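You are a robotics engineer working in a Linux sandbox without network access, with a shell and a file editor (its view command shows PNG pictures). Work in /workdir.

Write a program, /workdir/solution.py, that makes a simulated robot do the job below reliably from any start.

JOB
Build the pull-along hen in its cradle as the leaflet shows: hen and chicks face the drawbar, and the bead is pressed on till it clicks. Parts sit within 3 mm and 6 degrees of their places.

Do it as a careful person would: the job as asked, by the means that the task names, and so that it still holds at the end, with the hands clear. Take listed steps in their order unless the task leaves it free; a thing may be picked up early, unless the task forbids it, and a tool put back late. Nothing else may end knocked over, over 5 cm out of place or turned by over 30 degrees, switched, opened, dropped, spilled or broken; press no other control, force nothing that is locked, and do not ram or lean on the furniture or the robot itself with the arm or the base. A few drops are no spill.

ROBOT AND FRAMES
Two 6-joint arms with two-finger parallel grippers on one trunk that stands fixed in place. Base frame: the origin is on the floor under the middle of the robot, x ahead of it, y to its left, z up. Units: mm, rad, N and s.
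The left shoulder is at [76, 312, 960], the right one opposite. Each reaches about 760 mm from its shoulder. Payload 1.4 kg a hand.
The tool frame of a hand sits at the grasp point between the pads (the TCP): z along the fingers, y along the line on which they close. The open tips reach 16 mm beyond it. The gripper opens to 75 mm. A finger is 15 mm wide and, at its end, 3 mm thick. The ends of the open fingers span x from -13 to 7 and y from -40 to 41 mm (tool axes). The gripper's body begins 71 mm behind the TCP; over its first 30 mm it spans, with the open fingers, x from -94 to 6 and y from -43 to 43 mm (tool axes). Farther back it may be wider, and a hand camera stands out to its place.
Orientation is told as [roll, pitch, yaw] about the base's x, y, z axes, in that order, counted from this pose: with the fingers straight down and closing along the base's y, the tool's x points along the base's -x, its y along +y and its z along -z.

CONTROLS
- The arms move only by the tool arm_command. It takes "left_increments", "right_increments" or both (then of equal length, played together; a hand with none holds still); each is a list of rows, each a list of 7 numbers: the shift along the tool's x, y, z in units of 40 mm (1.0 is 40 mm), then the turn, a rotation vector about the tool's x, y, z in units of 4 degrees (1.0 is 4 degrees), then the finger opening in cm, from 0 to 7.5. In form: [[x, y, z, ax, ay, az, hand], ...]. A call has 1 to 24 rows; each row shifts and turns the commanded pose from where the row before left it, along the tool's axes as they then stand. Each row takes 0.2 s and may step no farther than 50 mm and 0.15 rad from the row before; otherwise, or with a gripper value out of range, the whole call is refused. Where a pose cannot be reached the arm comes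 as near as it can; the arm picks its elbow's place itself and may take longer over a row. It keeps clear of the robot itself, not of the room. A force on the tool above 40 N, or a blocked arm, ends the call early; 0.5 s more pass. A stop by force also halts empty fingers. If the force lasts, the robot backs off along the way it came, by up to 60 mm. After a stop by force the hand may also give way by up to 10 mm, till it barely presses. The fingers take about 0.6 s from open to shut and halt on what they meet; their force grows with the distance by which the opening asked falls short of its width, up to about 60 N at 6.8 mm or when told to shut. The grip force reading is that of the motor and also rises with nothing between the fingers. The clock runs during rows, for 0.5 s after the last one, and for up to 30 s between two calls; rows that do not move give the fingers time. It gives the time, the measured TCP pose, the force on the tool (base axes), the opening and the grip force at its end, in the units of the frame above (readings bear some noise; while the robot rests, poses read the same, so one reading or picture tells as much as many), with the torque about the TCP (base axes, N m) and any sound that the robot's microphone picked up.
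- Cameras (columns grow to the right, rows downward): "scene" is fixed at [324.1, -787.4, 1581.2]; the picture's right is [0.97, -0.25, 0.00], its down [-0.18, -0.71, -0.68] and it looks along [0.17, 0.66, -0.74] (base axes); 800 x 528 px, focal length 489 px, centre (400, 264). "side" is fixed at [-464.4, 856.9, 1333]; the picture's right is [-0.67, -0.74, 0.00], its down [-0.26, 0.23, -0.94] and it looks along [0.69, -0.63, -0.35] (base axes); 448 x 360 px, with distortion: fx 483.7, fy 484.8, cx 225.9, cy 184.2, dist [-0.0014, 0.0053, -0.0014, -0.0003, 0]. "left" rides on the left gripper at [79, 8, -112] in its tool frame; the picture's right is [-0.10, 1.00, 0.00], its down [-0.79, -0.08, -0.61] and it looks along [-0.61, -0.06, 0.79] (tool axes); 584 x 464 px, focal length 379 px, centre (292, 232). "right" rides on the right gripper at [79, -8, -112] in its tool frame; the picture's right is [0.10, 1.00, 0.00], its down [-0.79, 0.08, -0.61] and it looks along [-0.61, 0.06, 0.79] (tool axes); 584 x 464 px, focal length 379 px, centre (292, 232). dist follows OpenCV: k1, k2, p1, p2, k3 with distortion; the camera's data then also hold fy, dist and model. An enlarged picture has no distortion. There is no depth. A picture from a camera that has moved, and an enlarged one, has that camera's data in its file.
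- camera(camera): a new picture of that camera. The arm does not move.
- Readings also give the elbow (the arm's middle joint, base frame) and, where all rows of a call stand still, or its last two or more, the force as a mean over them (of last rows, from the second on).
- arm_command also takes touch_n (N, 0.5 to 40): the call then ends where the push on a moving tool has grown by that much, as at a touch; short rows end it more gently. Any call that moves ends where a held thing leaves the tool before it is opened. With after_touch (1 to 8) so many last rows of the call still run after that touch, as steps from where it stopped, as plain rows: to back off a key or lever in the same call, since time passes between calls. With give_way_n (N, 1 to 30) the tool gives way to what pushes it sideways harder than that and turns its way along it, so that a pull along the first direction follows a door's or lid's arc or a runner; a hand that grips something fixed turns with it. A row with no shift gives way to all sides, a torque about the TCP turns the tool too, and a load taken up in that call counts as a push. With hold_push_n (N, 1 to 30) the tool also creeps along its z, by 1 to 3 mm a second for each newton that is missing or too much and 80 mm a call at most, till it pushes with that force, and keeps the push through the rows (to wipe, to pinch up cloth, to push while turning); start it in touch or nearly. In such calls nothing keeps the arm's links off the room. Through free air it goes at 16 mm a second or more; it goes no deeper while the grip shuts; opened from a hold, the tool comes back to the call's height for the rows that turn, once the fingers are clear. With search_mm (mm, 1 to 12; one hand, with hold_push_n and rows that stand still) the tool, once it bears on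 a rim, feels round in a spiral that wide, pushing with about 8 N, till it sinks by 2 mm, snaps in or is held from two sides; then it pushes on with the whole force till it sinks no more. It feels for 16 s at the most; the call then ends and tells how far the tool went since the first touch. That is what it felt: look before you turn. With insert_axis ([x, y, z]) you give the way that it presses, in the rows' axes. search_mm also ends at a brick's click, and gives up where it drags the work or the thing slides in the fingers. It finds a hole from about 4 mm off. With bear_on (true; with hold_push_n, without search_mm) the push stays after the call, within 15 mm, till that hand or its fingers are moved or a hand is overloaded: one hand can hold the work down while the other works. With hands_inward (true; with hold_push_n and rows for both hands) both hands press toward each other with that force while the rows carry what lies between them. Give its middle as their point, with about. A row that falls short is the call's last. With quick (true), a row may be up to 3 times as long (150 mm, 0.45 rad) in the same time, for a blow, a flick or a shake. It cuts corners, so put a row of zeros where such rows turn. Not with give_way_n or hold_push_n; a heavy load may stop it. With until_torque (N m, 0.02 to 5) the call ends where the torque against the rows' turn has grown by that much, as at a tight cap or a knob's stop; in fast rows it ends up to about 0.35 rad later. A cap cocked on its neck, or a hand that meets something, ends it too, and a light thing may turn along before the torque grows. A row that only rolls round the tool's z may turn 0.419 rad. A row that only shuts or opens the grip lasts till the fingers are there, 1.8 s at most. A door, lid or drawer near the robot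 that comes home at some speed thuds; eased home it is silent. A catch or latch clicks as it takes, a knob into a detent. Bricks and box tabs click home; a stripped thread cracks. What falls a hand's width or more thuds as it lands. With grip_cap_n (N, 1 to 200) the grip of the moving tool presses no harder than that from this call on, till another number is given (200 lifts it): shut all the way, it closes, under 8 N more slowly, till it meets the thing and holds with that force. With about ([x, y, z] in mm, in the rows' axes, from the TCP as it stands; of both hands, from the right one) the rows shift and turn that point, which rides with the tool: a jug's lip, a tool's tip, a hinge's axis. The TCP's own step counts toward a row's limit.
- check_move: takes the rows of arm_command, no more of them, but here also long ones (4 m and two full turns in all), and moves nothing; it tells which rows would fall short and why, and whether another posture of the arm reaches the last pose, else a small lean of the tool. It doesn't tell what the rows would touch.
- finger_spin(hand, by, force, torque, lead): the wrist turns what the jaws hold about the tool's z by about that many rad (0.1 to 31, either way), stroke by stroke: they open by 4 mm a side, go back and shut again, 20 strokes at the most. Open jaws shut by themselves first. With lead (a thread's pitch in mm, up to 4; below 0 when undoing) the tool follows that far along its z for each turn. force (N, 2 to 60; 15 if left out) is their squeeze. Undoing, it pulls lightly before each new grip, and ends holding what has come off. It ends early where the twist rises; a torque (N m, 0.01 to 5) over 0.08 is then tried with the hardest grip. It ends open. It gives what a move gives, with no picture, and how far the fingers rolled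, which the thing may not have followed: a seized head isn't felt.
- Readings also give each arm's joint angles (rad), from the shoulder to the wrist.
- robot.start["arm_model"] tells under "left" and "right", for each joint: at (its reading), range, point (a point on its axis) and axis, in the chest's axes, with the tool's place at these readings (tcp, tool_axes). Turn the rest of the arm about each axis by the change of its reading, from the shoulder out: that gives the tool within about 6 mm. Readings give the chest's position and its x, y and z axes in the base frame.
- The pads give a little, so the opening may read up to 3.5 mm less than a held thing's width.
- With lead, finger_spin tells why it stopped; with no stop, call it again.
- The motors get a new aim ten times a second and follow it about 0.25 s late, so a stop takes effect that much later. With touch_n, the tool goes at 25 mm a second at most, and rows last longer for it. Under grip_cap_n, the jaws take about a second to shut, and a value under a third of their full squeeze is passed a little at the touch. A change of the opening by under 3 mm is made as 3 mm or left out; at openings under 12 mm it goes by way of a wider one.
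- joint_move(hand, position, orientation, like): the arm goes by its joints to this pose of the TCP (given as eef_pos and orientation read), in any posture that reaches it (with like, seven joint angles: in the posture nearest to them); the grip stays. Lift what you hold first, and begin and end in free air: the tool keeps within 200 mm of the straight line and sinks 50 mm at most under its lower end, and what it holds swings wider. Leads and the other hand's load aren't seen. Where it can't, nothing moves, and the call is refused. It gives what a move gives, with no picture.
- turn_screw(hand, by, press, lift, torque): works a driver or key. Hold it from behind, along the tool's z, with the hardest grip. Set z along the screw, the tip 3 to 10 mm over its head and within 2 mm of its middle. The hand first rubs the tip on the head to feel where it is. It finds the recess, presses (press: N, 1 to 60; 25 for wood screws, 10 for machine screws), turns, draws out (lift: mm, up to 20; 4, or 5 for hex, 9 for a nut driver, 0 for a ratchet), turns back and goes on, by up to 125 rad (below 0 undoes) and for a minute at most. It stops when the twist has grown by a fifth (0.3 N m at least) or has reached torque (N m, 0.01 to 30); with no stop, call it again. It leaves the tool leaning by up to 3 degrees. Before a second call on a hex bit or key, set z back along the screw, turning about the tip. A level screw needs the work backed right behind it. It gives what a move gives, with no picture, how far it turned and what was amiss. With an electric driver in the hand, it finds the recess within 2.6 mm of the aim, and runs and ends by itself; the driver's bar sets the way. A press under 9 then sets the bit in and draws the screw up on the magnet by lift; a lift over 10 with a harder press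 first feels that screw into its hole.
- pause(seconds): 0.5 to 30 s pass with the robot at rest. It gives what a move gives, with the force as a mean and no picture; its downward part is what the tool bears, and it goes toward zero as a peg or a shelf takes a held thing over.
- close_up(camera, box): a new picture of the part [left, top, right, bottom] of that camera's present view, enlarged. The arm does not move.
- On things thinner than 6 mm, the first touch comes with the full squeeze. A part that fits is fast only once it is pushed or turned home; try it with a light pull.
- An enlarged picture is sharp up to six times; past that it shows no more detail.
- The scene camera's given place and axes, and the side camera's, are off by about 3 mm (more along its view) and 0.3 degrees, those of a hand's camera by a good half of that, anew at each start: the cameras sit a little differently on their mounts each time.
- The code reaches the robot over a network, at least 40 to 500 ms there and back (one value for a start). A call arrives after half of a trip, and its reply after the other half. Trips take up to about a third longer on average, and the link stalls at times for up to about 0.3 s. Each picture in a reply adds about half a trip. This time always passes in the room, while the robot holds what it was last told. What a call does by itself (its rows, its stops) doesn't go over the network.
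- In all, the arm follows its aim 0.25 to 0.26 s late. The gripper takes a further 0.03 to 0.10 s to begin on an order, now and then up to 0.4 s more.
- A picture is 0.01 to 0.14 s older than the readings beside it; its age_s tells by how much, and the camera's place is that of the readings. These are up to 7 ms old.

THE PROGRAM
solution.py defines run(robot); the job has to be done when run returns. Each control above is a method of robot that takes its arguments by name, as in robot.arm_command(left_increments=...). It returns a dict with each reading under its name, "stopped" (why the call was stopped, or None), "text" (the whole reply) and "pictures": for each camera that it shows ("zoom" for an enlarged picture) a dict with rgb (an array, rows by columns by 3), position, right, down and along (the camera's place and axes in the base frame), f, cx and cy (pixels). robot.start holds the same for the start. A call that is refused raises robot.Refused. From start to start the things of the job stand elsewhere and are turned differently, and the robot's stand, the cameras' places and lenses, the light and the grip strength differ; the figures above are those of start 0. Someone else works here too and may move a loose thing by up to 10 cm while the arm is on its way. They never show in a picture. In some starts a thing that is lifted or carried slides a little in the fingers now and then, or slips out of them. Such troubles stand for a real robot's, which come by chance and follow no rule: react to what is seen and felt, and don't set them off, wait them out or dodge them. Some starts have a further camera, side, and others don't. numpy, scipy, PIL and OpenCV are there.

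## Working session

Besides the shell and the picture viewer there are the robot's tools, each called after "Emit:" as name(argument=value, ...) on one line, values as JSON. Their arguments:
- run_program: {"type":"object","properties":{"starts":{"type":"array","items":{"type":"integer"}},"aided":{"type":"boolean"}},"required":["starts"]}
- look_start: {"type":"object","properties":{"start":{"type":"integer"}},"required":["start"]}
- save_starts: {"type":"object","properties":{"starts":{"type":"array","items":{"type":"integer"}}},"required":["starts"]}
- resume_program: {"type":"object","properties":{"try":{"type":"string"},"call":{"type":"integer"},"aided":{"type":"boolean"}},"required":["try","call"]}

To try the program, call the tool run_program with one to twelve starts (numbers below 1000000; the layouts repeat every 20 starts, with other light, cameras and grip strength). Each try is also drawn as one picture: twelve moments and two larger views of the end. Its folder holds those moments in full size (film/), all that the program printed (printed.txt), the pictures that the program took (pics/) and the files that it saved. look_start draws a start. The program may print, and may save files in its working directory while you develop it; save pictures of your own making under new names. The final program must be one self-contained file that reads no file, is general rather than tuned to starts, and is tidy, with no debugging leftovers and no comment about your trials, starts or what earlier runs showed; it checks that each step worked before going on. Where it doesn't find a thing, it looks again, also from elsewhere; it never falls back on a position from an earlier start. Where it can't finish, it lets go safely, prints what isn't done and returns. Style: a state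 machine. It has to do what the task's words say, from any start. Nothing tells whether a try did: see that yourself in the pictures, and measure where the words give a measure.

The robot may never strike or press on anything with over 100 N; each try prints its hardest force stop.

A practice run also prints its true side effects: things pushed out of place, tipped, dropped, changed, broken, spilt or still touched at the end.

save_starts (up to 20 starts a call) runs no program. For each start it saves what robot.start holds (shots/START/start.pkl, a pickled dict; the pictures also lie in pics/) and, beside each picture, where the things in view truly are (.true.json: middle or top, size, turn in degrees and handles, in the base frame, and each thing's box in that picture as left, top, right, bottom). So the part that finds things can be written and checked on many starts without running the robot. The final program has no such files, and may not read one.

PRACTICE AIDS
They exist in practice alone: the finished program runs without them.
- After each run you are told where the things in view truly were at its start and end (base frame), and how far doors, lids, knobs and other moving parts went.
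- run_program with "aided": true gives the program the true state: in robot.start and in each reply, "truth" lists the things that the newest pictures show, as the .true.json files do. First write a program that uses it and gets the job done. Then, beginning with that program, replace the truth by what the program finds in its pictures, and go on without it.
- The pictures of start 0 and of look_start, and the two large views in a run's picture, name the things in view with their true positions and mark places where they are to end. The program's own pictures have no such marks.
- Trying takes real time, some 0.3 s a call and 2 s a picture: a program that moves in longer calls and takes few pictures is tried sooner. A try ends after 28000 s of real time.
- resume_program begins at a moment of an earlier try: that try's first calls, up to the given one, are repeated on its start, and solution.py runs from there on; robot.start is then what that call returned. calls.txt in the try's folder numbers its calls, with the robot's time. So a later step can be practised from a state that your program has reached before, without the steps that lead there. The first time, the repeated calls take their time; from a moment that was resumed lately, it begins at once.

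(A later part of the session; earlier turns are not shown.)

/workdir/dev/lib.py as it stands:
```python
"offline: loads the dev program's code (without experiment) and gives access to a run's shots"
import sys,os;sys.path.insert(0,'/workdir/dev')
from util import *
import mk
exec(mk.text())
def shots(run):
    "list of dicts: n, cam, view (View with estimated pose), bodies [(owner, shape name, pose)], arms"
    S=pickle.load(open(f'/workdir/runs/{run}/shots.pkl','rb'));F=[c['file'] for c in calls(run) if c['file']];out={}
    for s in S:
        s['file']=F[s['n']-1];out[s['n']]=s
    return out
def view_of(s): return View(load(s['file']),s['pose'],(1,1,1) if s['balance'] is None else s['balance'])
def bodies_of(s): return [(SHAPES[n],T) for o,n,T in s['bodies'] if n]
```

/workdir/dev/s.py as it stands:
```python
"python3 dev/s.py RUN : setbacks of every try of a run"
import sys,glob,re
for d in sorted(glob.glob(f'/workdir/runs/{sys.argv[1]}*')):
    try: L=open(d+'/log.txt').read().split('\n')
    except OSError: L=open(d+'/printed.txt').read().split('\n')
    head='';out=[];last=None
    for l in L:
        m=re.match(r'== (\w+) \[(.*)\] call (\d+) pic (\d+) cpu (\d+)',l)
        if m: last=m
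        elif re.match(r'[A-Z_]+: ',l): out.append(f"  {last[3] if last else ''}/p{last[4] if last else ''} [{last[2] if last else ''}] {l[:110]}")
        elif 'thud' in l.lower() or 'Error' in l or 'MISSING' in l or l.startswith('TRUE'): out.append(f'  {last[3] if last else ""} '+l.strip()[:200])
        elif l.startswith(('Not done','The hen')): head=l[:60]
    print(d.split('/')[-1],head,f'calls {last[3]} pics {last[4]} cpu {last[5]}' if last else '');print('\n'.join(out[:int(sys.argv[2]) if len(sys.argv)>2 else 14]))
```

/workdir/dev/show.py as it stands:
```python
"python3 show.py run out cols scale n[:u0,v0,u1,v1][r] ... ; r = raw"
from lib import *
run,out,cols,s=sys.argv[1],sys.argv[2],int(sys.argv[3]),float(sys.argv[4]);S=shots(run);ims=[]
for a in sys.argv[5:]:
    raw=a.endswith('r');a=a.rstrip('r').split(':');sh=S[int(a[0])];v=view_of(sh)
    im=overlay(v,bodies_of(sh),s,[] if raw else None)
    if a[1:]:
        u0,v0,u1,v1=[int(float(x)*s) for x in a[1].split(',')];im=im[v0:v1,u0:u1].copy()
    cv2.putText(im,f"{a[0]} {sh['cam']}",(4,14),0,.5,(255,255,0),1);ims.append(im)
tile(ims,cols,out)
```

Emit:
run_program(starts=[136,137,138,139,140,141,142,143,144,145,146,147])

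```text
start 136: the program ran to its end; ended at 1526 s after 1138 calls; force stops 0; side effects: none; picture: runs/065_start136/film.png
truly, at the start (base frame, mm): red wheel middle [591.0, 338.0, 773.0], turned -95.0 degrees; walnut linchpin middle [518.0, 369.0, 763.0], turned -95.0 degrees; red wheel middle [584.0, 245.0, 773.0], turned -95.0 degrees; walnut linchpin middle [515.0, 321.0, 763.0], turned -95.0 degrees; red wheel middle [661.0, 333.0, 773.0], turned -95.0 degrees; walnut linchpin middle [511.0, 273.0, 763.0], turned -95.0 degrees; red wheel middle [654.0, 239.0, 773.0], turned -95.0 degrees; walnut linchpin middle [507.0, 226.0, 763.0], turned -95.0 degrees; walnut drawbar middle [405.0, 251.0, 745.0], turned -81.0 degrees; wooden hen middle [632.0, -495.0, 816.0], turned -108.0 degrees; walnut wing middle [490.0, -447.0, 764.0], turned -108.0 degrees; walnut wing middle [466.0, -519.0, 764.0], turned -108.0 degrees; red comb middle [510.0, -384.0, 768.0], turned -108.0 degrees; teal tail feather middle [583.0, -401.0, 786.0], turned -108.0 degrees; orange tail feather middle [561.0, -471.0, 784.0], turned -108.0 degrees; blue tail feather middle [538.0, -541.0, 776.0], turned -108.0 degrees
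truly, at the end (base frame, mm): red wheel middle [510.0, -209.0, 785.0], turned -89.0 degrees; walnut linchpin middle [489.0, -209.0, 790.0], turned -125.0 degrees; red wheel middle [590.0, 8.0, 785.0], turned -89.0 degrees; walnut linchpin middle [488.0, 7.0, 790.0], turned -89.0 degrees; red wheel middle [508.0, 7.0, 785.0], turned -89.0 degrees; walnut linchpin middle [611.0, 9.0, 790.0], turned -89.0 degrees; red wheel middle [592.0, -208.0, 785.0], turned -89.0 degrees; walnut linchpin middle [613.0, -208.0, 790.0], turned -134.0 degrees; walnut drawbar middle [548.0, 74.0, 802.0], turned -89.0 degrees; wooden hen middle [550.0, -27.0, 850.0], turned -90.0 degrees; walnut wing middle [534.0, -32.0, 843.0], turned -90.0 degrees; walnut wing middle [565.0, -31.0, 843.0], turned -90.0 degrees; red comb middle [549.0, 6.0, 924.0], turned -90.0 degrees; teal tail feather middle [550.0, -46.0, 898.0], turned -90.0 degrees; orange tail feather middle [550.0, -68.0, 896.0], turned -89.0 degrees; blue tail feather middle [550.0, -93.0, 888.0], turned -90.0 degrees

start 137: the program ran to its end; ended at 1706 s after 1129 calls; force stops 0; side effects: none; picture: runs/065_start137/film.png
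truly, at the start (base frame, mm): red wheel middle [625.0, 321.0, 773.0], turned -101.0 degrees; walnut linchpin middle [556.0, 359.0, 763.0], turned -101.0 degrees; red wheel middle [608.0, 228.0, 773.0], turned -101.0 degrees; walnut linchpin middle [547.0, 312.0, 763.0], turned -101.0 degrees; red wheel middle [694.0, 308.0, 773.0], turned -101.0 degrees; walnut linchpin middle [538.0, 265.0, 763.0], turned -101.0 degrees; red wheel middle [677.0, 216.0, 773.0], turned -101.0 degrees; walnut linchpin middle [530.0, 217.0, 763.0], turned -101.0 degrees; walnut drawbar middle [414.0, 282.0, 745.0], turned -94.0 degrees; wooden hen middle [624.0, -421.0, 816.0], turned -80.0 degrees; walnut wing middle [476.0, -443.0, 764.0], turned -80.0 degrees; walnut wing middle [489.0, -518.0, 764.0], turned -80.0 degrees; red comb middle [464.0, -378.0, 768.0], turned -80.0 degrees; teal tail feather middle [537.0, -360.0, 786.0], turned -80.0 degrees; orange tail feather middle [550.0, -432.0, 784.0], turned -80.0 degrees; blue tail feather middle [563.0, -505.0, 776.0], turned -80.0 degrees
truly, at the end (base frame, mm): red wheel middle [591.0, 8.0, 785.0], turned -90.0 degrees; walnut linchpin middle [612.0, 8.0, 791.0], turned -101.0 degrees; red wheel middle [508.0, -208.0, 785.0], turned -90.0 degrees; walnut linchpin middle [611.0, -208.0, 790.0], turned -137.0 degrees; red wheel middle [508.0, 9.0, 785.0], turned -90.0 degrees; walnut linchpin middle [488.0, 8.0, 791.0], turned -89.0 degrees; red wheel middle [590.0, -208.0, 785.0], turned -90.0 degrees; walnut linchpin middle [487.0, -208.0, 791.0], turned -155.0 degrees; walnut drawbar middle [550.0, 75.0, 802.0], turned -90.0 degrees; wooden hen middle [550.0, -27.0, 850.0], turned -90.0 degrees; walnut wing middle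 [565.0, -31.0, 843.0], turned -90.0 degrees; walnut wing middle [534.0, -31.0, 843.0], turned -90.0 degrees; red comb middle [549.0, 6.0, 924.0], turned -90.0 degrees; teal tail feather middle [550.0, -45.0, 898.0], turned -86.0 degrees; orange tail feather middle [550.0, -68.0, 896.0], turned -90.0 degrees; blue tail feather middle [550.0, -93.0, 888.0], turned -90.0 degrees

start 138: the program ran to its end; ended at 1707 s after 1261 calls; force stops 0; side effects: none; picture: runs/065_start138/film.png
truly, at the start (base frame, mm): red wheel middle [597.0, 279.0, 773.0], turned -125.0 degrees; walnut linchpin middle [550.0, 343.0, 763.0], turned -125.0 degrees; red wheel middle [542.0, 203.0, 773.0], turned -125.0 degrees; walnut linchpin middle [523.0, 304.0, 763.0], turned -125.0 degrees; red wheel middle [654.0, 239.0, 773.0], turned -125.0 degrees; walnut linchpin middle [495.0, 265.0, 763.0], turned -125.0 degrees; red wheel middle [599.0, 162.0, 773.0], turned -125.0 degrees; walnut linchpin middle [467.0, 226.0, 763.0], turned -125.0 degrees; walnut drawbar middle [360.0, 282.0, 745.0], turned -85.0 degrees; wooden hen middle [659.0, -453.0, 816.0], turned -93.0 degrees; walnut wing middle [509.0, -442.0, 764.0], turned -93.0 degrees; walnut wing middle [505.0, -518.0, 764.0], turned -93.0 degrees; red comb middle [513.0, -376.0, 768.0], turned -93.0 degrees; teal tail feather middle [588.0, -374.0, 786.0], turned -93.0 degrees; orange tail feather middle [584.0, -447.0, 784.0], turned -93.0 degrees; blue tail feather middle [580.0, -521.0, 776.0], turned -93.0 degrees
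truly, at the end (base frame, mm): red wheel middle [508.0, 8.0, 785.0], turned -90.0 degrees; walnut linchpin middle [487.0, -208.0, 790.0], turned -137.0 degrees; red wheel middle [508.0, -208.0, 785.0], turned -90.0 degrees; walnut linchpin middle [611.0, 8.0, 791.0], turned -100.0 degrees; red wheel middle [590.0, 8.0, 785.0], turned -90.0 degrees; walnut linchpin middle [487.0, 8.0, 791.0], turned -126.0 degrees; red wheel middle [590.0, -208.0, 785.0], turned -90.0 degrees; walnut linchpin middle [611.0, -208.0, 791.0], turned -175.0 degrees; walnut drawbar middle [549.0, 75.0, 802.0], turned -90.0 degrees; wooden hen middle [549.0, -27.0, 850.0], turned -89.0 degrees; walnut wing middle [565.0, -31.0, 843.0], turned -89.0 degrees; walnut wing middle [533.0, -32.0, 843.0], turned -89.0 degrees; red comb middle [548.0, 6.0, 924.0], turned -89.0 degrees; teal tail feather middle [549.0, -45.0, 898.0], turned -89.0 degrees; orange tail feather middle [550.0, -69.0, 896.0], turned -90.0 degrees; blue tail feather middle [550.0, -93.0, 888.0], turned -89.0 degrees

start 139: the program ran to its end; ended at 1683 s after 1290 calls; force stops 0; side effects: none; picture: runs/065_start139/film.png
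truly, at the start (base frame, mm): red wheel middle [560.0, 259.0, 773.0], turned -71.0 degrees; walnut linchpin middle [481.0, 259.0, 763.0], turned -71.0 degrees; red wheel middle [590.0, 170.0, 773.0], turned -71.0 degrees; walnut linchpin middle [496.0, 213.0, 763.0], turned -71.0 degrees; red wheel middle [626.0, 282.0, 773.0], turned -71.0 degrees; walnut linchpin middle [512.0, 168.0, 763.0], turned -71.0 degrees; red wheel middle [656.0, 193.0, 773.0], turned -71.0 degrees; walnut linchpin middle [527.0, 122.0, 763.0], turned -71.0 degrees; walnut drawbar middle [397.0, 299.0, 745.0], turned -58.0 degrees; wooden hen middle [675.0, -391.0, 816.0], turned -64.0 degrees; walnut wing middle [538.0, -454.0, 764.0], turned -64.0 degrees; walnut wing middle [571.0, -522.0, 764.0], turned -64.0 degrees; red comb middle [510.0, -394.0, 768.0], turned -64.0 degrees; teal tail feather middle [575.0, -356.0, 786.0], turned -64.0 degrees; orange tail feather middle [607.0, -422.0, 784.0], turned -64.0 degrees; blue tail feather middle [639.0, -489.0, 776.0], turned -64.0 degrees
truly, at the end (base frame, mm): red wheel middle [509.0, -208.0, 785.0], turned -90.0 degrees; walnut linchpin middle [613.0, 8.0, 791.0], turned -67.0 degrees; red wheel middle [591.0, -208.0, 785.0], turned -90.0 degrees; walnut linchpin middle [489.0, 8.0, 790.0], turned -54.0 degrees; red wheel middle [592.0, 7.0, 785.0], turned -90.0 degrees; walnut linchpin middle [488.0, -208.0, 791.0], turned -114.0 degrees; red wheel middle [509.0, 8.0, 785.0], turned -90.0 degrees; walnut linchpin middle [612.0, -209.0, 791.0], turned -113.0 degrees; walnut drawbar middle [551.0, 74.0, 802.0], turned -90.0 degrees; wooden hen middle [551.0, -27.0, 850.0], turned -90.0 degrees; walnut wing middle [566.0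, -31.0, 843.0], turned -90.0 degrees; walnut wing middle [535.0, -31.0, 843.0], turned -90.0 degrees; red comb middle [551.0, 5.0, 924.0], turned -90.0 degrees; teal tail feather middle [551.0, -46.0, 898.0], turned -90.0 degrees; orange tail feather middle [551.0, -69.0, 896.0], turned -90.0 degrees; blue tail feather middle [551.0, -93.0, 888.0], turned -90.0 degrees

start 140: the program ran to its end; ended at 1429 s after 1085 calls; force stops 0; side effects: none; picture: runs/065_start140/film.png
truly, at the start (base frame, mm): red wheel middle [576.0, 337.0, 773.0], turned -71.0 degrees; walnut linchpin middle [497.0, 337.0, 763.0], turned -71.0 degrees; red wheel middle [606.0, 248.0, 773.0], turned -71.0 degrees; walnut linchpin middle [512.0, 291.0, 763.0], turned -71.0 degrees; red wheel middle [642.0, 359.0, 773.0], turned -71.0 degrees; walnut linchpin middle [527.0, 246.0, 763.0], turned -71.0 degrees; red wheel middle [672.0, 270.0, 773.0], turned -71.0 degrees; walnut linchpin middle [543.0, 200.0, 763.0], turned -71.0 degrees; walnut drawbar middle [389.0, 251.0, 745.0], turned -100.0 degrees; wooden hen middle [636.0, -454.0, 816.0], turned -99.0 degrees; walnut wing middle [488.0, -427.0, 764.0], turned -99.0 degrees; walnut wing middle [477.0, -503.0, 764.0], turned -99.0 degrees; red comb middle [499.0, -362.0, 768.0], turned -99.0 degrees; teal tail feather middle [574.0, -368.0, 786.0], turned -99.0 degrees; orange tail feather middle [562.0, -441.0, 784.0], turned -99.0 degrees; blue tail feather middle [551.0, -513.0, 776.0], turned -99.0 degrees
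truly, at the end (base frame, mm): red wheel middle [508.0, -208.0, 785.0], turned -90.0 degrees; walnut linchpin middle [612.0, 8.0, 790.0], turned -77.0 degrees; red wheel middle [590.0, -208.0, 785.0], turned -90.0 degrees; walnut linchpin middle [488.0, 8.0, 791.0], turned -65.0 degrees; red wheel middle [591.0, 8.0, 785.0], turned -90.0 degrees; walnut linchpin middle [487.0, -208.0, 790.0], turned -91.0 degrees; red wheel middle [509.0, 9.0, 785.0], turned -90.0 degrees; walnut linchpin middle [611.0, -208.0, 791.0], turned -113.0 degrees; walnut drawbar middle [550.0, 74.0, 802.0], turned -90.0 degrees; wooden hen middle [550.0, -27.0, 850.0], turned -91.0 degrees; walnut wing middle [534.0, -31.0, 843.0], turned -91.0 degrees; walnut wing middle [565.0, -31.0, 843.0], turned -91.0 degrees; red comb middle [551.0, 6.0, 924.0], turned -91.0 degrees; teal tail feather middle [549.0, -45.0, 898.0], turned -91.0 degrees; orange tail feather middle [549.0, -69.0, 896.0], turned -93.0 degrees; blue tail feather middle [549.0, -93.0, 888.0], turned -91.0 degrees

start 141: the program ran to its end; ended at 1480 s after 1086 calls; force stops 0; side effects: none; picture: runs/065_start141/film.png
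truly, at the start (base frame, mm): red wheel middle [579.0, 276.0, 773.0], turned -85.0 degrees; walnut linchpin middle [502.0, 295.0, 763.0], turned -85.0 degrees; red wheel middle [586.0, 182.0, 773.0], turned -85.0 degrees; walnut linchpin middle [506.0, 247.0, 763.0], turned -85.0 degrees; red wheel middle [649.0, 281.0, 773.0], turned -85.0 degrees; walnut linchpin middle [510.0, 199.0, 763.0], turned -85.0 degrees; red wheel middle [656.0, 188.0, 773.0], turned -85.0 degrees; walnut linchpin middle [514.0, 151.0, 763.0], turned -85.0 degrees; walnut drawbar middle [379.0, 311.0, 745.0], turned -60.0 degrees; wooden hen middle [657.0, -399.0, 816.0], turned -88.0 degrees; walnut wing middle [507.0, -401.0, 764.0], turned -88.0 degrees; walnut wing middle [510.0, -477.0, 764.0], turned -88.0 degrees; red comb middle [505.0, -335.0, 768.0], turned -88.0 degrees; teal tail feather middle [580.0, -327.0, 786.0], turned -88.0 degrees; orange tail feather middle [582.0, -400.0, 784.0], turned -88.0 degrees; blue tail feather middle [585.0, -474.0, 776.0], turned -88.0 degrees
truly, at the end (base frame, mm): red wheel middle [509.0, -208.0, 785.0], turned -90.0 degrees; walnut linchpin middle [488.0, 8.0, 791.0], turned -90.0 degrees; red wheel middle [591.0, -207.0, 785.0], turned -90.0 degrees; walnut linchpin middle [611.0, 9.0, 790.0], turned -77.0 degrees; red wheel middle [590.0, 9.0, 785.0], turned -90.0 degrees; walnut linchpin middle [488.0, -208.0, 790.0], turned -122.0 degrees; red wheel middle [508.0, 9.0, 785.0], turned -90.0 degrees; walnut linchpin middle [612.0, -207.0, 791.0], turned -127.0 degrees; walnut drawbar middle [549.0, 75.0, 802.0], turned -90.0 degrees; wooden hen middle [549.0, -27.0, 850.0], turned -89.0 degrees; walnut wing middle [565.0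, -31.0, 843.0], turned -89.0 degrees; walnut wing middle [534.0, -31.0, 843.0], turned -89.0 degrees; red comb middle [549.0, 6.0, 924.0], turned -89.0 degrees; teal tail feather middle [549.0, -45.0, 898.0], turned -85.0 degrees; orange tail feather middle [549.0, -68.0, 896.0], turned -89.0 degrees; blue tail feather middle [550.0, -92.0, 888.0], turned -89.0 degrees

start 142: the program ran to its end; ended at 1435 s after 1145 calls; force stops 0; side effects: none; picture: runs/065_start142/film.png
truly, at the start (base frame, mm): red wheel middle [633.0, 326.0, 773.0], turned -89.0 degrees; walnut linchpin middle [558.0, 349.0, 763.0], turned -89.0 degrees; red wheel middle [636.0, 232.0, 773.0], turned -89.0 degrees; red wheel middle [703.0, 328.0, 773.0], turned -89.0 degrees; walnut linchpin middle [560.0, 253.0, 763.0], turned -89.0 degrees; red wheel middle [706.0, 234.0, 773.0], turned -89.0 degrees; walnut linchpin middle [561.0, 205.0, 763.0], turned -89.0 degrees; walnut drawbar middle [451.0, 236.0, 745.0], turned -91.0 degrees; wooden hen middle [633.0, -471.0, 816.0], turned -94.0 degrees; walnut wing middle [483.0, -458.0, 764.0], turned -94.0 degrees; walnut wing middle [478.0, -534.0, 764.0], turned -94.0 degrees; red comb middle [488.0, -392.0, 768.0], turned -94.0 degrees; teal tail feather middle [563.0, -391.0, 786.0], turned -94.0 degrees; orange tail feather middle [558.0, -464.0, 784.0], turned -94.0 degrees; blue tail feather middle [553.0, -538.0, 776.0], turned -94.0 degrees; wooden chick middle [418.0, -390.0, 778.0], turned -94.0 degrees
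truly, at the end (base frame, mm): red wheel middle [508.0, -207.0, 785.0], turned -90.0 degrees; walnut linchpin middle [489.0, 8.0, 790.0], turned -102.0 degrees; red wheel middle [591.0, -208.0, 785.0], turned -90.0 degrees; walnut linchpin middle [488.0, -207.0, 790.0], turned -103.0 degrees; red wheel middle [591.0, 8.0, 785.0], turned -90.0 degrees; walnut linchpin middle [612.0, 9.0, 791.0], turned -90.0 degrees; red wheel middle [509.0, 9.0, 785.0], turned -90.0 degrees; walnut linchpin middle [611.0, -208.0, 790.0], turned -113.0 degrees; walnut drawbar middle [550.0, 75.0, 802.0], turned -90.0 degrees; wooden hen middle [550.0, -27.0, 850.0], turned -90.0 degrees; walnut wing middle [565.0, -30.0, 843.0], turned -90.0 degrees; walnut wing middle [534.0, -30.0, 843.0], turned -90.0 degrees; red comb middle [550.0, 6.0, 924.0], turned -90.0 degrees; teal tail feather middle [550.0, -45.0, 898.0], turned -90.0 degrees; orange tail feather middle [550.0, -68.0, 896.0], turned -90.0 degrees; blue tail feather middle [550.0, -92.0, 888.0], turned -90.0 degrees

start 143: the program ran to its end; ended at 1430 s after 1098 calls; force stops 0; side effects: none; picture: runs/065_start143/film.png
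truly, at the start (base frame, mm): red wheel middle [578.0, 312.0, 773.0], turned -109.0 degrees; walnut linchpin middle [515.0, 360.0, 763.0], turned -109.0 degrees; red wheel middle [547.0, 224.0, 773.0], turned -109.0 degrees; walnut linchpin middle [499.0, 315.0, 763.0], turned -109.0 degrees; red wheel middle [644.0, 290.0, 773.0], turned -109.0 degrees; walnut linchpin middle [484.0, 270.0, 763.0], turned -109.0 degrees; red wheel middle [613.0, 201.0, 773.0], turned -109.0 degrees; walnut linchpin middle [468.0, 224.0, 763.0], turned -109.0 degrees; walnut drawbar middle [371.0, 292.0, 745.0], turned -59.0 degrees; wooden hen middle [683.0, -490.0, 816.0], turned -105.0 degrees; walnut wing middle [539.0, -449.0, 764.0], turned -105.0 degrees; walnut wing middle [520.0, -523.0, 764.0], turned -105.0 degrees; red comb middle [555.0, -385.0, 768.0], turned -105.0 degrees; teal tail feather middle [629.0, -399.0, 786.0], turned -105.0 degrees; orange tail feather middle [611.0, -469.0, 784.0], turned -105.0 degrees; blue tail feather middle [592.0, -541.0, 776.0], turned -105.0 degrees
truly, at the end (base frame, mm): red wheel middle [508.0, -208.0, 785.0], turned -90.0 degrees; walnut linchpin middle [487.0, -208.0, 790.0], turned -125.0 degrees; red wheel middle [591.0, 8.0, 785.0], turned -90.0 degrees; walnut linchpin middle [488.0, 8.0, 791.0], turned -113.0 degrees; red wheel middle [509.0, 8.0, 785.0], turned -90.0 degrees; walnut linchpin middle [612.0, 8.0, 790.0], turned -102.0 degrees; red wheel middle [591.0, -208.0, 785.0], turned -90.0 degrees; walnut linchpin middle [611.0, -208.0, 791.0], turned -158.0 degrees; walnut drawbar middle [550.0, 75.0, 802.0], turned -90.0 degrees; wooden hen middle [550.0, -27.0, 850.0], turned -90.0 degrees; walnut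 wing middle [566.0, -31.0, 843.0], turned -90.0 degrees; walnut wing middle [534.0, -31.0, 843.0], turned -90.0 degrees; red comb middle [550.0, 6.0, 924.0], turned -90.0 degrees; teal tail feather middle [550.0, -46.0, 898.0], turned -90.0 degrees; orange tail feather middle [550.0, -68.0, 896.0], turned -88.0 degrees; blue tail feather middle [550.0, -93.0, 888.0], turned -90.0 degrees

start 144: the program ran to its end; ended at 1642 s after 1162 calls; force stops 0; side effects: none; picture: runs/065_start144/film.png
truly, at the start (base frame, mm): red wheel middle [633.0, 260.0, 773.0], turned -113.0 degrees; walnut linchpin middle [573.0, 312.0, 763.0], turned -113.0 degrees; red wheel middle [595.0, 173.0, 773.0], turned -113.0 degrees; walnut linchpin middle [555.0, 268.0, 763.0], turned -113.0 degrees; red wheel middle [697.0, 232.0, 773.0], turned -113.0 degrees; walnut linchpin middle [536.0, 224.0, 763.0], turned -113.0 degrees; red wheel middle [660.0, 146.0, 773.0], turned -113.0 degrees; walnut linchpin middle [517.0, 180.0, 763.0], turned -113.0 degrees; walnut drawbar middle [423.0, 296.0, 745.0], turned -55.0 degrees; wooden hen middle [611.0, -393.0, 816.0], turned -63.0 degrees; walnut wing middle [477.0, -460.0, 764.0], turned -63.0 degrees; walnut wing middle [512.0, -527.0, 764.0], turned -63.0 degrees; red comb middle [447.0, -401.0, 768.0], turned -63.0 degrees; teal tail feather middle [510.0, -361.0, 786.0], turned -63.0 degrees; orange tail feather middle [544.0, -426.0, 784.0], turned -63.0 degrees; blue tail feather middle [578.0, -492.0, 776.0], turned -63.0 degrees
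truly, at the end (base frame, mm): red wheel middle [592.0, 8.0, 785.0], turned -91.0 degrees; walnut linchpin middle [613.0, 8.0, 790.0], turned -113.0 degrees; red wheel middle [508.0, -207.0, 785.0], turned -91.0 degrees; walnut linchpin middle [489.0, 9.0, 790.0], turned -113.0 degrees; red wheel middle [510.0, 9.0, 785.0], turned -91.0 degrees; walnut linchpin middle [487.0, -207.0, 791.0], turned -158.0 degrees; red wheel middle [590.0, -208.0, 785.0], turned -91.0 degrees; walnut linchpin middle [610.0, -208.0, 791.0], turned -160.0 degrees; walnut drawbar middle [551.0, 75.0, 802.0], turned -90.0 degrees; wooden hen middle [550.0, -27.0, 850.0], turned -90.0 degrees; walnut wing middle [565.0, -31.0, 843.0], turned -90.0 degrees; walnut wing middle [534.0, -31.0, 843.0], turned -90.0 degrees; red comb middle [550.0, 6.0, 924.0], turned -90.0 degrees; teal tail feather middle [550.0, -45.0, 898.0], turned -90.0 degrees; orange tail feather middle [550.0, -69.0, 896.0], turned -90.0 degrees; blue tail feather middle [550.0, -93.0, 888.0], turned -90.0 degrees

start 145: the program ran to its end; ended at 1191 s after 800 calls; force stops 0; side effects: none; picture: runs/065_start145/film.png
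truly, at the start (base frame, mm): red wheel middle [612.0, 277.0, 773.0], turned -116.0 degrees; walnut linchpin middle [555.0, 332.0, 763.0], turned -116.0 degrees; red wheel middle [571.0, 192.0, 773.0], turned -116.0 degrees; walnut linchpin middle [534.0, 288.0, 763.0], turned -116.0 degrees; red wheel middle [675.0, 246.0, 773.0], turned -116.0 degrees; walnut linchpin middle [513.0, 245.0, 763.0], turned -116.0 degrees; red wheel middle [634.0, 161.0, 773.0], turned -116.0 degrees; walnut linchpin middle [493.0, 202.0, 763.0], turned -116.0 degrees; walnut drawbar middle [410.0, 244.0, 745.0], turned -79.0 degrees; wooden hen middle [658.0, -411.0, 816.0], turned -83.0 degrees; walnut wing middle [509.0, -425.0, 764.0], turned -83.0 degrees; walnut wing middle [517.0, -500.0, 764.0], turned -83.0 degrees; red comb middle [501.0, -359.0, 768.0], turned -83.0 degrees; teal tail feather middle [575.0, -345.0, 786.0], turned -83.0 degrees; orange tail feather middle [583.0, -418.0, 784.0], turned -83.0 degrees; blue tail feather middle [592.0, -491.0, 776.0], turned -83.0 degrees
truly, at the end (base frame, mm): red wheel middle [508.0, -207.0, 785.0], turned -91.0 degrees; walnut linchpin middle [489.0, 9.0, 792.0], turned -113.0 degrees; red wheel middle [592.0, 8.0, 785.0], turned -91.0 degrees; walnut linchpin middle [487.0, -207.0, 790.0], turned -138.0 degrees; red wheel middle [509.0, 9.0, 785.0], turned -91.0 degrees; walnut linchpin middle [613.0, 8.0, 791.0], turned -114.0 degrees; red wheel middle [590.0, -208.0, 785.0], turned -91.0 degrees; walnut linchpin middle [611.0, -209.0, 790.0], turned -158.0 degrees; walnut drawbar middle [551.0, 74.0, 802.0], turned -90.0 degrees; wooden hen middle [551.0, -27.0, 850.0], turned -91.0 degrees; walnut wing middle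 [715.0, -9.0, 745.0], turned 65.0 degrees; walnut wing middle [518.0, -500.0, 764.0], turned -83.0 degrees; red comb middle [501.0, -359.0, 768.0], turned -83.0 degrees; teal tail feather middle [575.0, -345.0, 786.0], turned -83.0 degrees; orange tail feather middle [583.0, -418.0, 784.0], turned -83.0 degrees; blue tail feather middle [592.0, -491.0, 776.0], turned -83.0 degrees

start 146: the program ran to its end; ended at 1607 s after 1225 calls; force stops 0; side effects: none; picture: runs/065_start146/film.png
truly, at the start (base frame, mm): red wheel middle [561.0, 314.0, 773.0], turned -72.0 degrees; walnut linchpin middle [482.0, 315.0, 763.0], turned -72.0 degrees; red wheel middle [590.0, 225.0, 773.0], turned -72.0 degrees; walnut linchpin middle [497.0, 270.0, 763.0], turned -72.0 degrees; red wheel middle [628.0, 335.0, 773.0], turned -72.0 degrees; walnut linchpin middle [511.0, 224.0, 763.0], turned -72.0 degrees; red wheel middle [656.0, 246.0, 773.0], turned -72.0 degrees; walnut linchpin middle [526.0, 178.0, 763.0], turned -72.0 degrees; walnut drawbar middle [374.0, 319.0, 745.0], turned -94.0 degrees; wooden hen middle [712.0, -474.0, 816.0], turned -89.0 degrees; walnut wing middle [562.0, -474.0, 764.0], turned -89.0 degrees; walnut wing middle [564.0, -550.0, 764.0], turned -89.0 degrees; red comb middle [561.0, -408.0, 768.0], turned -89.0 degrees; teal tail feather middle [636.0, -401.0, 786.0], turned -89.0 degrees; orange tail feather middle [637.0, -474.0, 784.0], turned -89.0 degrees; blue tail feather middle [639.0, -548.0, 776.0], turned -89.0 degrees
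truly, at the end (base frame, mm): red wheel middle [508.0, -207.0, 785.0], turned -90.0 degrees; walnut linchpin middle [489.0, 8.0, 791.0], turned -77.0 degrees; red wheel middle [590.0, -208.0, 785.0], turned -90.0 degrees; walnut linchpin middle [613.0, 8.0, 790.0], turned -66.0 degrees; red wheel middle [591.0, 8.0, 785.0], turned -90.0 degrees; walnut linchpin middle [487.0, -207.0, 791.0], turned -127.0 degrees; red wheel middle [509.0, 9.0, 785.0], turned -90.0 degrees; walnut linchpin middle [611.0, -208.0, 791.0], turned -114.0 degrees; walnut drawbar middle [550.0, 75.0, 802.0], turned -90.0 degrees; wooden hen middle [550.0, -27.0, 850.0], turned -90.0 degrees; walnut wing middle [566.0, -30.0, 843.0], turned -89.0 degrees; walnut wing middle [534.0, -31.0, 843.0], turned -90.0 degrees; red comb middle [550.0, 6.0, 924.0], turned -90.0 degrees; teal tail feather middle [550.0, -45.0, 898.0], turned -94.0 degrees; orange tail feather middle [551.0, -68.0, 896.0], turned -90.0 degrees; blue tail feather middle [551.0, -92.0, 888.0], turned -90.0 degrees

start 147: the program ran to its end; ended at 1430 s after 1043 calls; force stops 0; side effects: none; picture: runs/065_start147/film.png
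truly, at the start (base frame, mm): red wheel middle [545.0, 254.0, 773.0], turned -86.0 degrees; walnut linchpin middle [469.0, 274.0, 763.0], turned -86.0 degrees; red wheel middle [552.0, 160.0, 773.0], turned -86.0 degrees; walnut linchpin middle [472.0, 226.0, 763.0], turned -86.0 degrees; red wheel middle [615.0, 258.0, 773.0], turned -86.0 degrees; walnut linchpin middle [475.0, 178.0, 763.0], turned -86.0 degrees; red wheel middle [621.0, 165.0, 773.0], turned -86.0 degrees; walnut linchpin middle [478.0, 130.0, 763.0], turned -86.0 degrees; walnut drawbar middle [386.0, 309.0, 745.0], turned -70.0 degrees; wooden hen middle [626.0, -484.0, 816.0], turned -89.0 degrees; walnut wing middle [476.0, -482.0, 764.0], turned -89.0 degrees; walnut wing middle [477.0, -558.0, 764.0], turned -89.0 degrees; red comb middle [475.0, -416.0, 768.0], turned -89.0 degrees; teal tail feather middle [550.0, -410.0, 786.0], turned -89.0 degrees; orange tail feather middle [551.0, -483.0, 784.0], turned -89.0 degrees; blue tail feather middle [552.0, -557.0, 776.0], turned -89.0 degrees
truly, at the end (base frame, mm): red wheel middle [508.0, -207.0, 785.0], turned -90.0 degrees; walnut linchpin middle [489.0, 8.0, 790.0], turned -78.0 degrees; red wheel middle [590.0, -208.0, 785.0], turned -90.0 degrees; walnut linchpin middle [613.0, 7.0, 790.0], turned -77.0 degrees; red wheel middle [591.0, 8.0, 785.0], turned -90.0 degrees; walnut linchpin middle [487.0, -207.0, 791.0], turned -137.0 degrees; red wheel middle [508.0, 9.0, 785.0], turned -90.0 degrees; walnut linchpin middle [611.0, -208.0, 790.0], turned -138.0 degrees; walnut drawbar middle [550.0, 75.0, 802.0], turned -90.0 degrees; wooden hen middle [550.0, -27.0, 850.0], turned -90.0 degrees; walnut wing middle [565.0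, -31.0, 843.0], turned -90.0 degrees; walnut wing middle [535.0, -31.0, 843.0], turned -90.0 degrees; red comb middle [550.0, 6.0, 924.0], turned -90.0 degrees; teal tail feather middle [550.0, -45.0, 898.0], turned -90.0 degrees; orange tail feather middle [550.0, -68.0, 896.0], turned -90.0 degrees; blue tail feather middle [550.0, -93.0, 888.0], turned -90.0 degrees
```

```bash
cd /workdir; python3 dev/s.py 065 14 | cut -c1-200
```

```text
065_start136 The hen is built. calls 1136 pics 390 cpu 194
  140/p52 [rear left wheel] CHECK: the rear left wheel does not sit well
065_start137 The hen is built. calls 1127 pics 383 cpu 178

065_start138 The hen is built. calls 1259 pics 432 cpu 228
  424/p131 [front right linchpin] APPROACH: the left arm was stopped: stopped in row 9 (left hand): the held thing left the tool; the commanded 
  427 TRUE STUDY pin  [518. 188. 767.] pic 139 -> [517. 197. 764.] up [0.47 0.88 0.  ] sure 1.00 rival 0.69 cpu 3
  457 TRUE STUDY pin held [518. 199. 786.] pic 144 -> [517. 198. 785.] up [ 0.56  0.83 -0.01] sure 0.00 rival 0.28 moved [-1.31 -0.78  0.74 -0.05 -0.23 -5.82] cpu 2
065_start139 The hen is built. calls 1288 pics 451 cpu 228

065_start140 The hen is built. calls 1083 pics 377 cpu 191
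  500/p150 [drawbar] REACH: the bar is not where it was
  555/p169 [bead] APPROACH: the bead is not where it was
  561 TRUE STUDY bead held [536.  53. 836.] pic 174 -> [537.  53. 837.] up [-0.01 -0.04  1.  ] sure 0.13 rival 0.70 moved [ 0.61  0.07  1.32 -1.23  0.35  1.7 ] cpu 7
065_start141 The hen is built. calls 1084 pics 377 cpu 179

065_start142 The hen is built. calls 1143 pics 396 cpu 193

065_start143 The hen is built. calls 1096 pics 376 cpu 197

065_start144 The hen is built. calls 1160 pics 400 cpu 217

065_start145 Not done: right wing, left wing, blue feather, orange feathe calls 797 pics 257 cpu 181
  326/p110 [rear right linchpin] CHECK: the rear right linchpin does not sit well
  728/p230 [right wing] CHECK: the wing is not where it was
  750/p236 [right wing] CHECK: the wing is not where it was
  758 TRUE STUDY wing  [706.  24. 759.] pic 248 -> [717.  28. 745.] up [ 1.   -0.    0.01] sure 1.41 rival 0.57 cpu 4
  783 TRUE STUDY wing  [710. -16. 751.] pic 257 -> [717.  -9. 746.] up [ 1. -0.  0.] sure 1.37 rival 0.57 cpu 3
  797/p257 [right wing] SLIDE: the wing lies out of reach
  797/p257 [right wing] SLIDE: the wing lies out of reach
  797/p257 [right wing] SLIDE: the wing lies out of reach
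  797/p257 [right wing] SLIDE: the wing lies out of reach
  797/p257 [right wing] SLIDE: the wing lies out of reach
  797/p257 [right wing] SLIDE: the wing lies out of reach
065_start146 The hen is built. calls 1223 pics 417 cpu 226
  1008/p320 [teal feather] CHECK: the teal feather does not sit well
065_start147 The hen is built. calls 1041 pics 369 cpu 194
```

```bash
cd /workdir && dev/v 065_start145 660 757 | cut -c1-170; cd dev; rm -f /tmp/a.png; python3 show.py 065_start145 /tmp/a.png 4 0.58 227 228 229 230 231 232 233 234 235 236 237 238
```

```text
= route 665 p212
 -> right wing left cost 20.2 grip w 38.1 dir [0.2 -0.9 -0.2] MEET
= reach 665 p212
= grasp 671 p214
 in hand [-0.5 0.2 -1.2 -0.8 0.8 -4.1] gap 37.2 width 38.1
= route 683 p218
 -> right wing left cost 15.9 put right wing [8. 0 0 2.5 0 0]
= approach 683 p218
 watch [26.2 -0.2 22.2 2.2 -2.1 0.3] hold [0.3 -0.1 0 0.2 0.2 0] ch [-0.1 0 0]
= line_up 690 p220
 watch [18.7 -0.8 -1.3 2.9 -0.1 0.1] hold [0.3 -0.6 -0.1 0.4 0.1 0.1] ch [-0.1 0.1 0]
 bear right 26.0 miss [-1.3 -0.9 0] z 796.6 dir [0.1 0 -0.9]
 watch [18.2 -0.9 -1.3 2.9 -0.1 0.1] hold [0.2 -0.6 -0.1 0.4 0 0.1] ch [0.2 0.2 0]
= enter 698 p223
 advance F 2.0 -> [8.1 0.9 1.9 1.8 0.2 -0.3] read [8.4 -3.2 -1.6]
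 watch [11.2 0.5 -0.5 1.8 3.7 0] hold [0.2 -0.6 -0.1 0.4 0 0.1] ch [-0.1 0.3 0]
= push 704 p224
 advance F 1.5 -> [7. -0.2 1.5 2.3 -1.3 0.2] read [10.5 -1.9 -1.3]
 watch [10.0 0.4 -0.1 2.4 0.3 0.3] hold [0.2 -0.6 -0.1 0.4 0 0.1] ch [-1.5 0 0]
 advance F 3 -> [5.8 0.1 0.2 2.0 -0.7 0] read [-2.4 1.5 1.9]
 watch [8.2 0.2 -0.2 1.8 1.6 0.1] hold [0.2 -0.6 -0.1 0.4 0 0.1] ch [-1.4 -0.1 -2.3]
= release 708 p226
= check 716 p229
= squeeze 716 p229
= check 728 p230
 judge right wing left right GONE [0 0 0 0 0 0]
 judge right wing None [0 0 0 0 0 0]
 judge right wing right GONE [0 0 0 0 0 0]
 judge right wing left GONE [0 0 0 0 0 0]
CHECK: the wing is not where it was
= recover 738 p234
= search 738 p234
= choose 741 p235
= squeeze 741 p235
= check 750 p236
 judge right wing left right None [2.0 0 0 0 0 0]
 judge right wing None [2.0 0 0 0 0 0]
 judge right wing right GONE [2.0 0 0 0 0 0]
 judge right wing left GONE [2.0 0 0 0 0 0]
CHECK: the wing is not where it was
```

View /tmp/a.png

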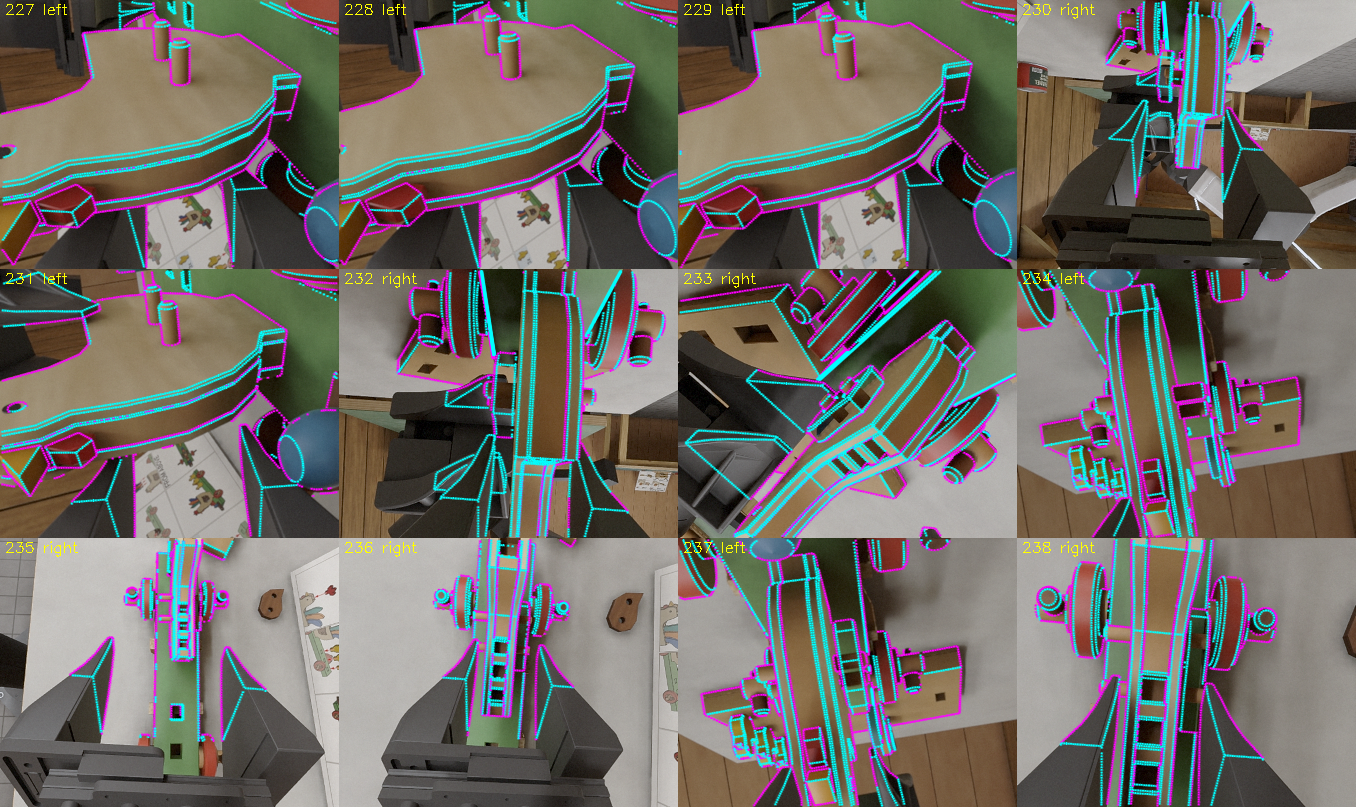

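```bash
cd /workdir && dev/v 065_start145 671 715 'wing' | grep '#' | cut -c1-150; cd dev; rm -f /tmp/a.png; python3 show.py 065_start145 /tmp/a.png 4 0.58 217 218 219 220 221 222 223 224; grep -n "wing" ../src/j_route.py | cut -c1-170; sed -n 8,72p ../src/j_route.py
```

```text
 #215 left wing exp 54 cnt 53 sup 0.96 sure 0.96 det 0.83 d [-1.0 -0.7 -0.4 -0.2 0 -0.1] sd [0.3 0.5 0.1] 
 #216 right wing exp 43 cnt 28 sup 0.64 sure 0.67 det 0.62 d [0 0 0 0 -0.1 0] sd [0.1 0.2 0.4] 
 #217 left wing exp 65 cnt 64 sup 0.98 sure 0.98 det 0.93 d [-0.6 -1.1 -0.1 -0.4 -4.4 -0.3] sd [0.4 0.5 0.1] 
 #218 right wing exp 18 cnt 23 sup 1.00 sure 1.00 det 0.57 d [1.8 0.2 -0.3 0.1 0 0.2] sd [0.1 0.5 0.6] 
 #220 right wing exp 88 cnt 88 sup 1.00 sure 1.00 det 0.96 d [0.3 -0.1 0 0.2 0.2 0] sd [0.2 0.2 0.4] 
 #222 right wing exp 26 cnt 24 sup 0.96 sure 0.96 det 0.85 d [0 -0.5 -0.1 0.2 -0.1 0.2] sd [0.2 0.2 0.4] 
5:PERCHES = {"wheel": 12.0, "pin": 15.0, "wing": 8.0}
6:SHORTS = {"pin": (0, 4, 6, 8), "wing": (0, 3, 6, 8)}
89:        *(Seat(name + " wing", "wing", hen, (15.6 * side, np.mean(PEGS), PEG_HEIGHT), side * X, 14.3, side)
106:             + [("wing", (-149.3, y, 24.4), 16) for y in (4.8, -71.2)]
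307:def flank(hen, wings, side):
308:    """How far one side of the hen stands out with its wing home, and how far it does now."""
309:    for seat in wings:
317:    """Grips across the hen, in its frame, that bear on the wings and pass clear of the pegs and the head."""

class Seat:
    """A place for a part on its host. The part leaves it along out, after depth mm.

    Where working at it would roll the chassis, hold tells on which side to press the chassis down.
    """

    def __init__(self, name, kind, host, at, out, depth, hold=0):
        self.name, self.kind, self.host, self.local = name, kind, host, frame(at)
        self.local_out, self.depth, self.hold = out, depth, hold
        self.shorts = SHORTS.get(kind, (0,))
        self.whole, self.part, self.done = self, None, False

    @cached_property
    def perch(self):
        """The outer end of the seat, where a part can wait for a better grip or the other hand."""
        short = PERCHES[self.kind]
        perch = Seat(self.name, self.kind, self.host, self.local[:3, 3] + short * self.local_out,
                     self.local_out, self.depth - short, self.hold)
        perch.shorts, perch.whole = (0,), self
        return perch

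    @property
    def pose(self):
        return self.host.pose @ self.local

    @property
    def middle(self):
        return place(self.pose, SHAPES[self.kind].middle)

    @property
    def out(self):
        return self.host.pose[:3, :3] @ self.local_out

    def receive(self, part, play, short=0.0):
        part.put(self.host, shifted(self.local, short * self.local_out), play)
        part.seat, self.part = self, part

    def way_from(self, poses):
        """The shift that takes a part from some pose in this seat to just outside it."""
        short = (poses[..., :3, 3] - self.pose[:3, 3]) @ self.out
        return np.multiply.outer(np.maximum(self.depth - short, 0) + HOVER, self.out)

    def variants(self, leaning):
        """Poses in which a part may be let go here, and their costs."""
        leans = [(np.eye(3), 0.0)]
        if leaning:
            leans += [(turn(side * axis, 2.5), 2.5) for axis in np.eye(3) for side in (1, -1)]
        found = [(shifted(self.pose @ frame(R=lean), self.out * short) @ likeness, 2 * np.sqrt(short) + cost)
                 for short in self.shorts for lean, cost in leans for likeness in likenesses(self.kind)]
        return map(np.array, zip(*found))

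    def entered(self, pose):
        short, aside, _ = self.misfit(pose)
        return short < self.depth - 2.2 and aside < 2.5

    def misfit(self, pose):
        """How far a part at some pose is short of this seat and beside it (mm), and turned (degrees)."""
        relative = inv(self.pose) @ pose
        step = offset(np.eye(4), relative @ inv(nearest_likeness(self.kind, relative)))
        turned = np.cross(step[3:], self.local_out) if self.kind in ROUND else step[3:]
        return (step[:3] @ self.local_out, np.linalg.norm(np.cross(step[:3], self.local_out)),
                np.linalg.norm(turned) / DEGREE)
```

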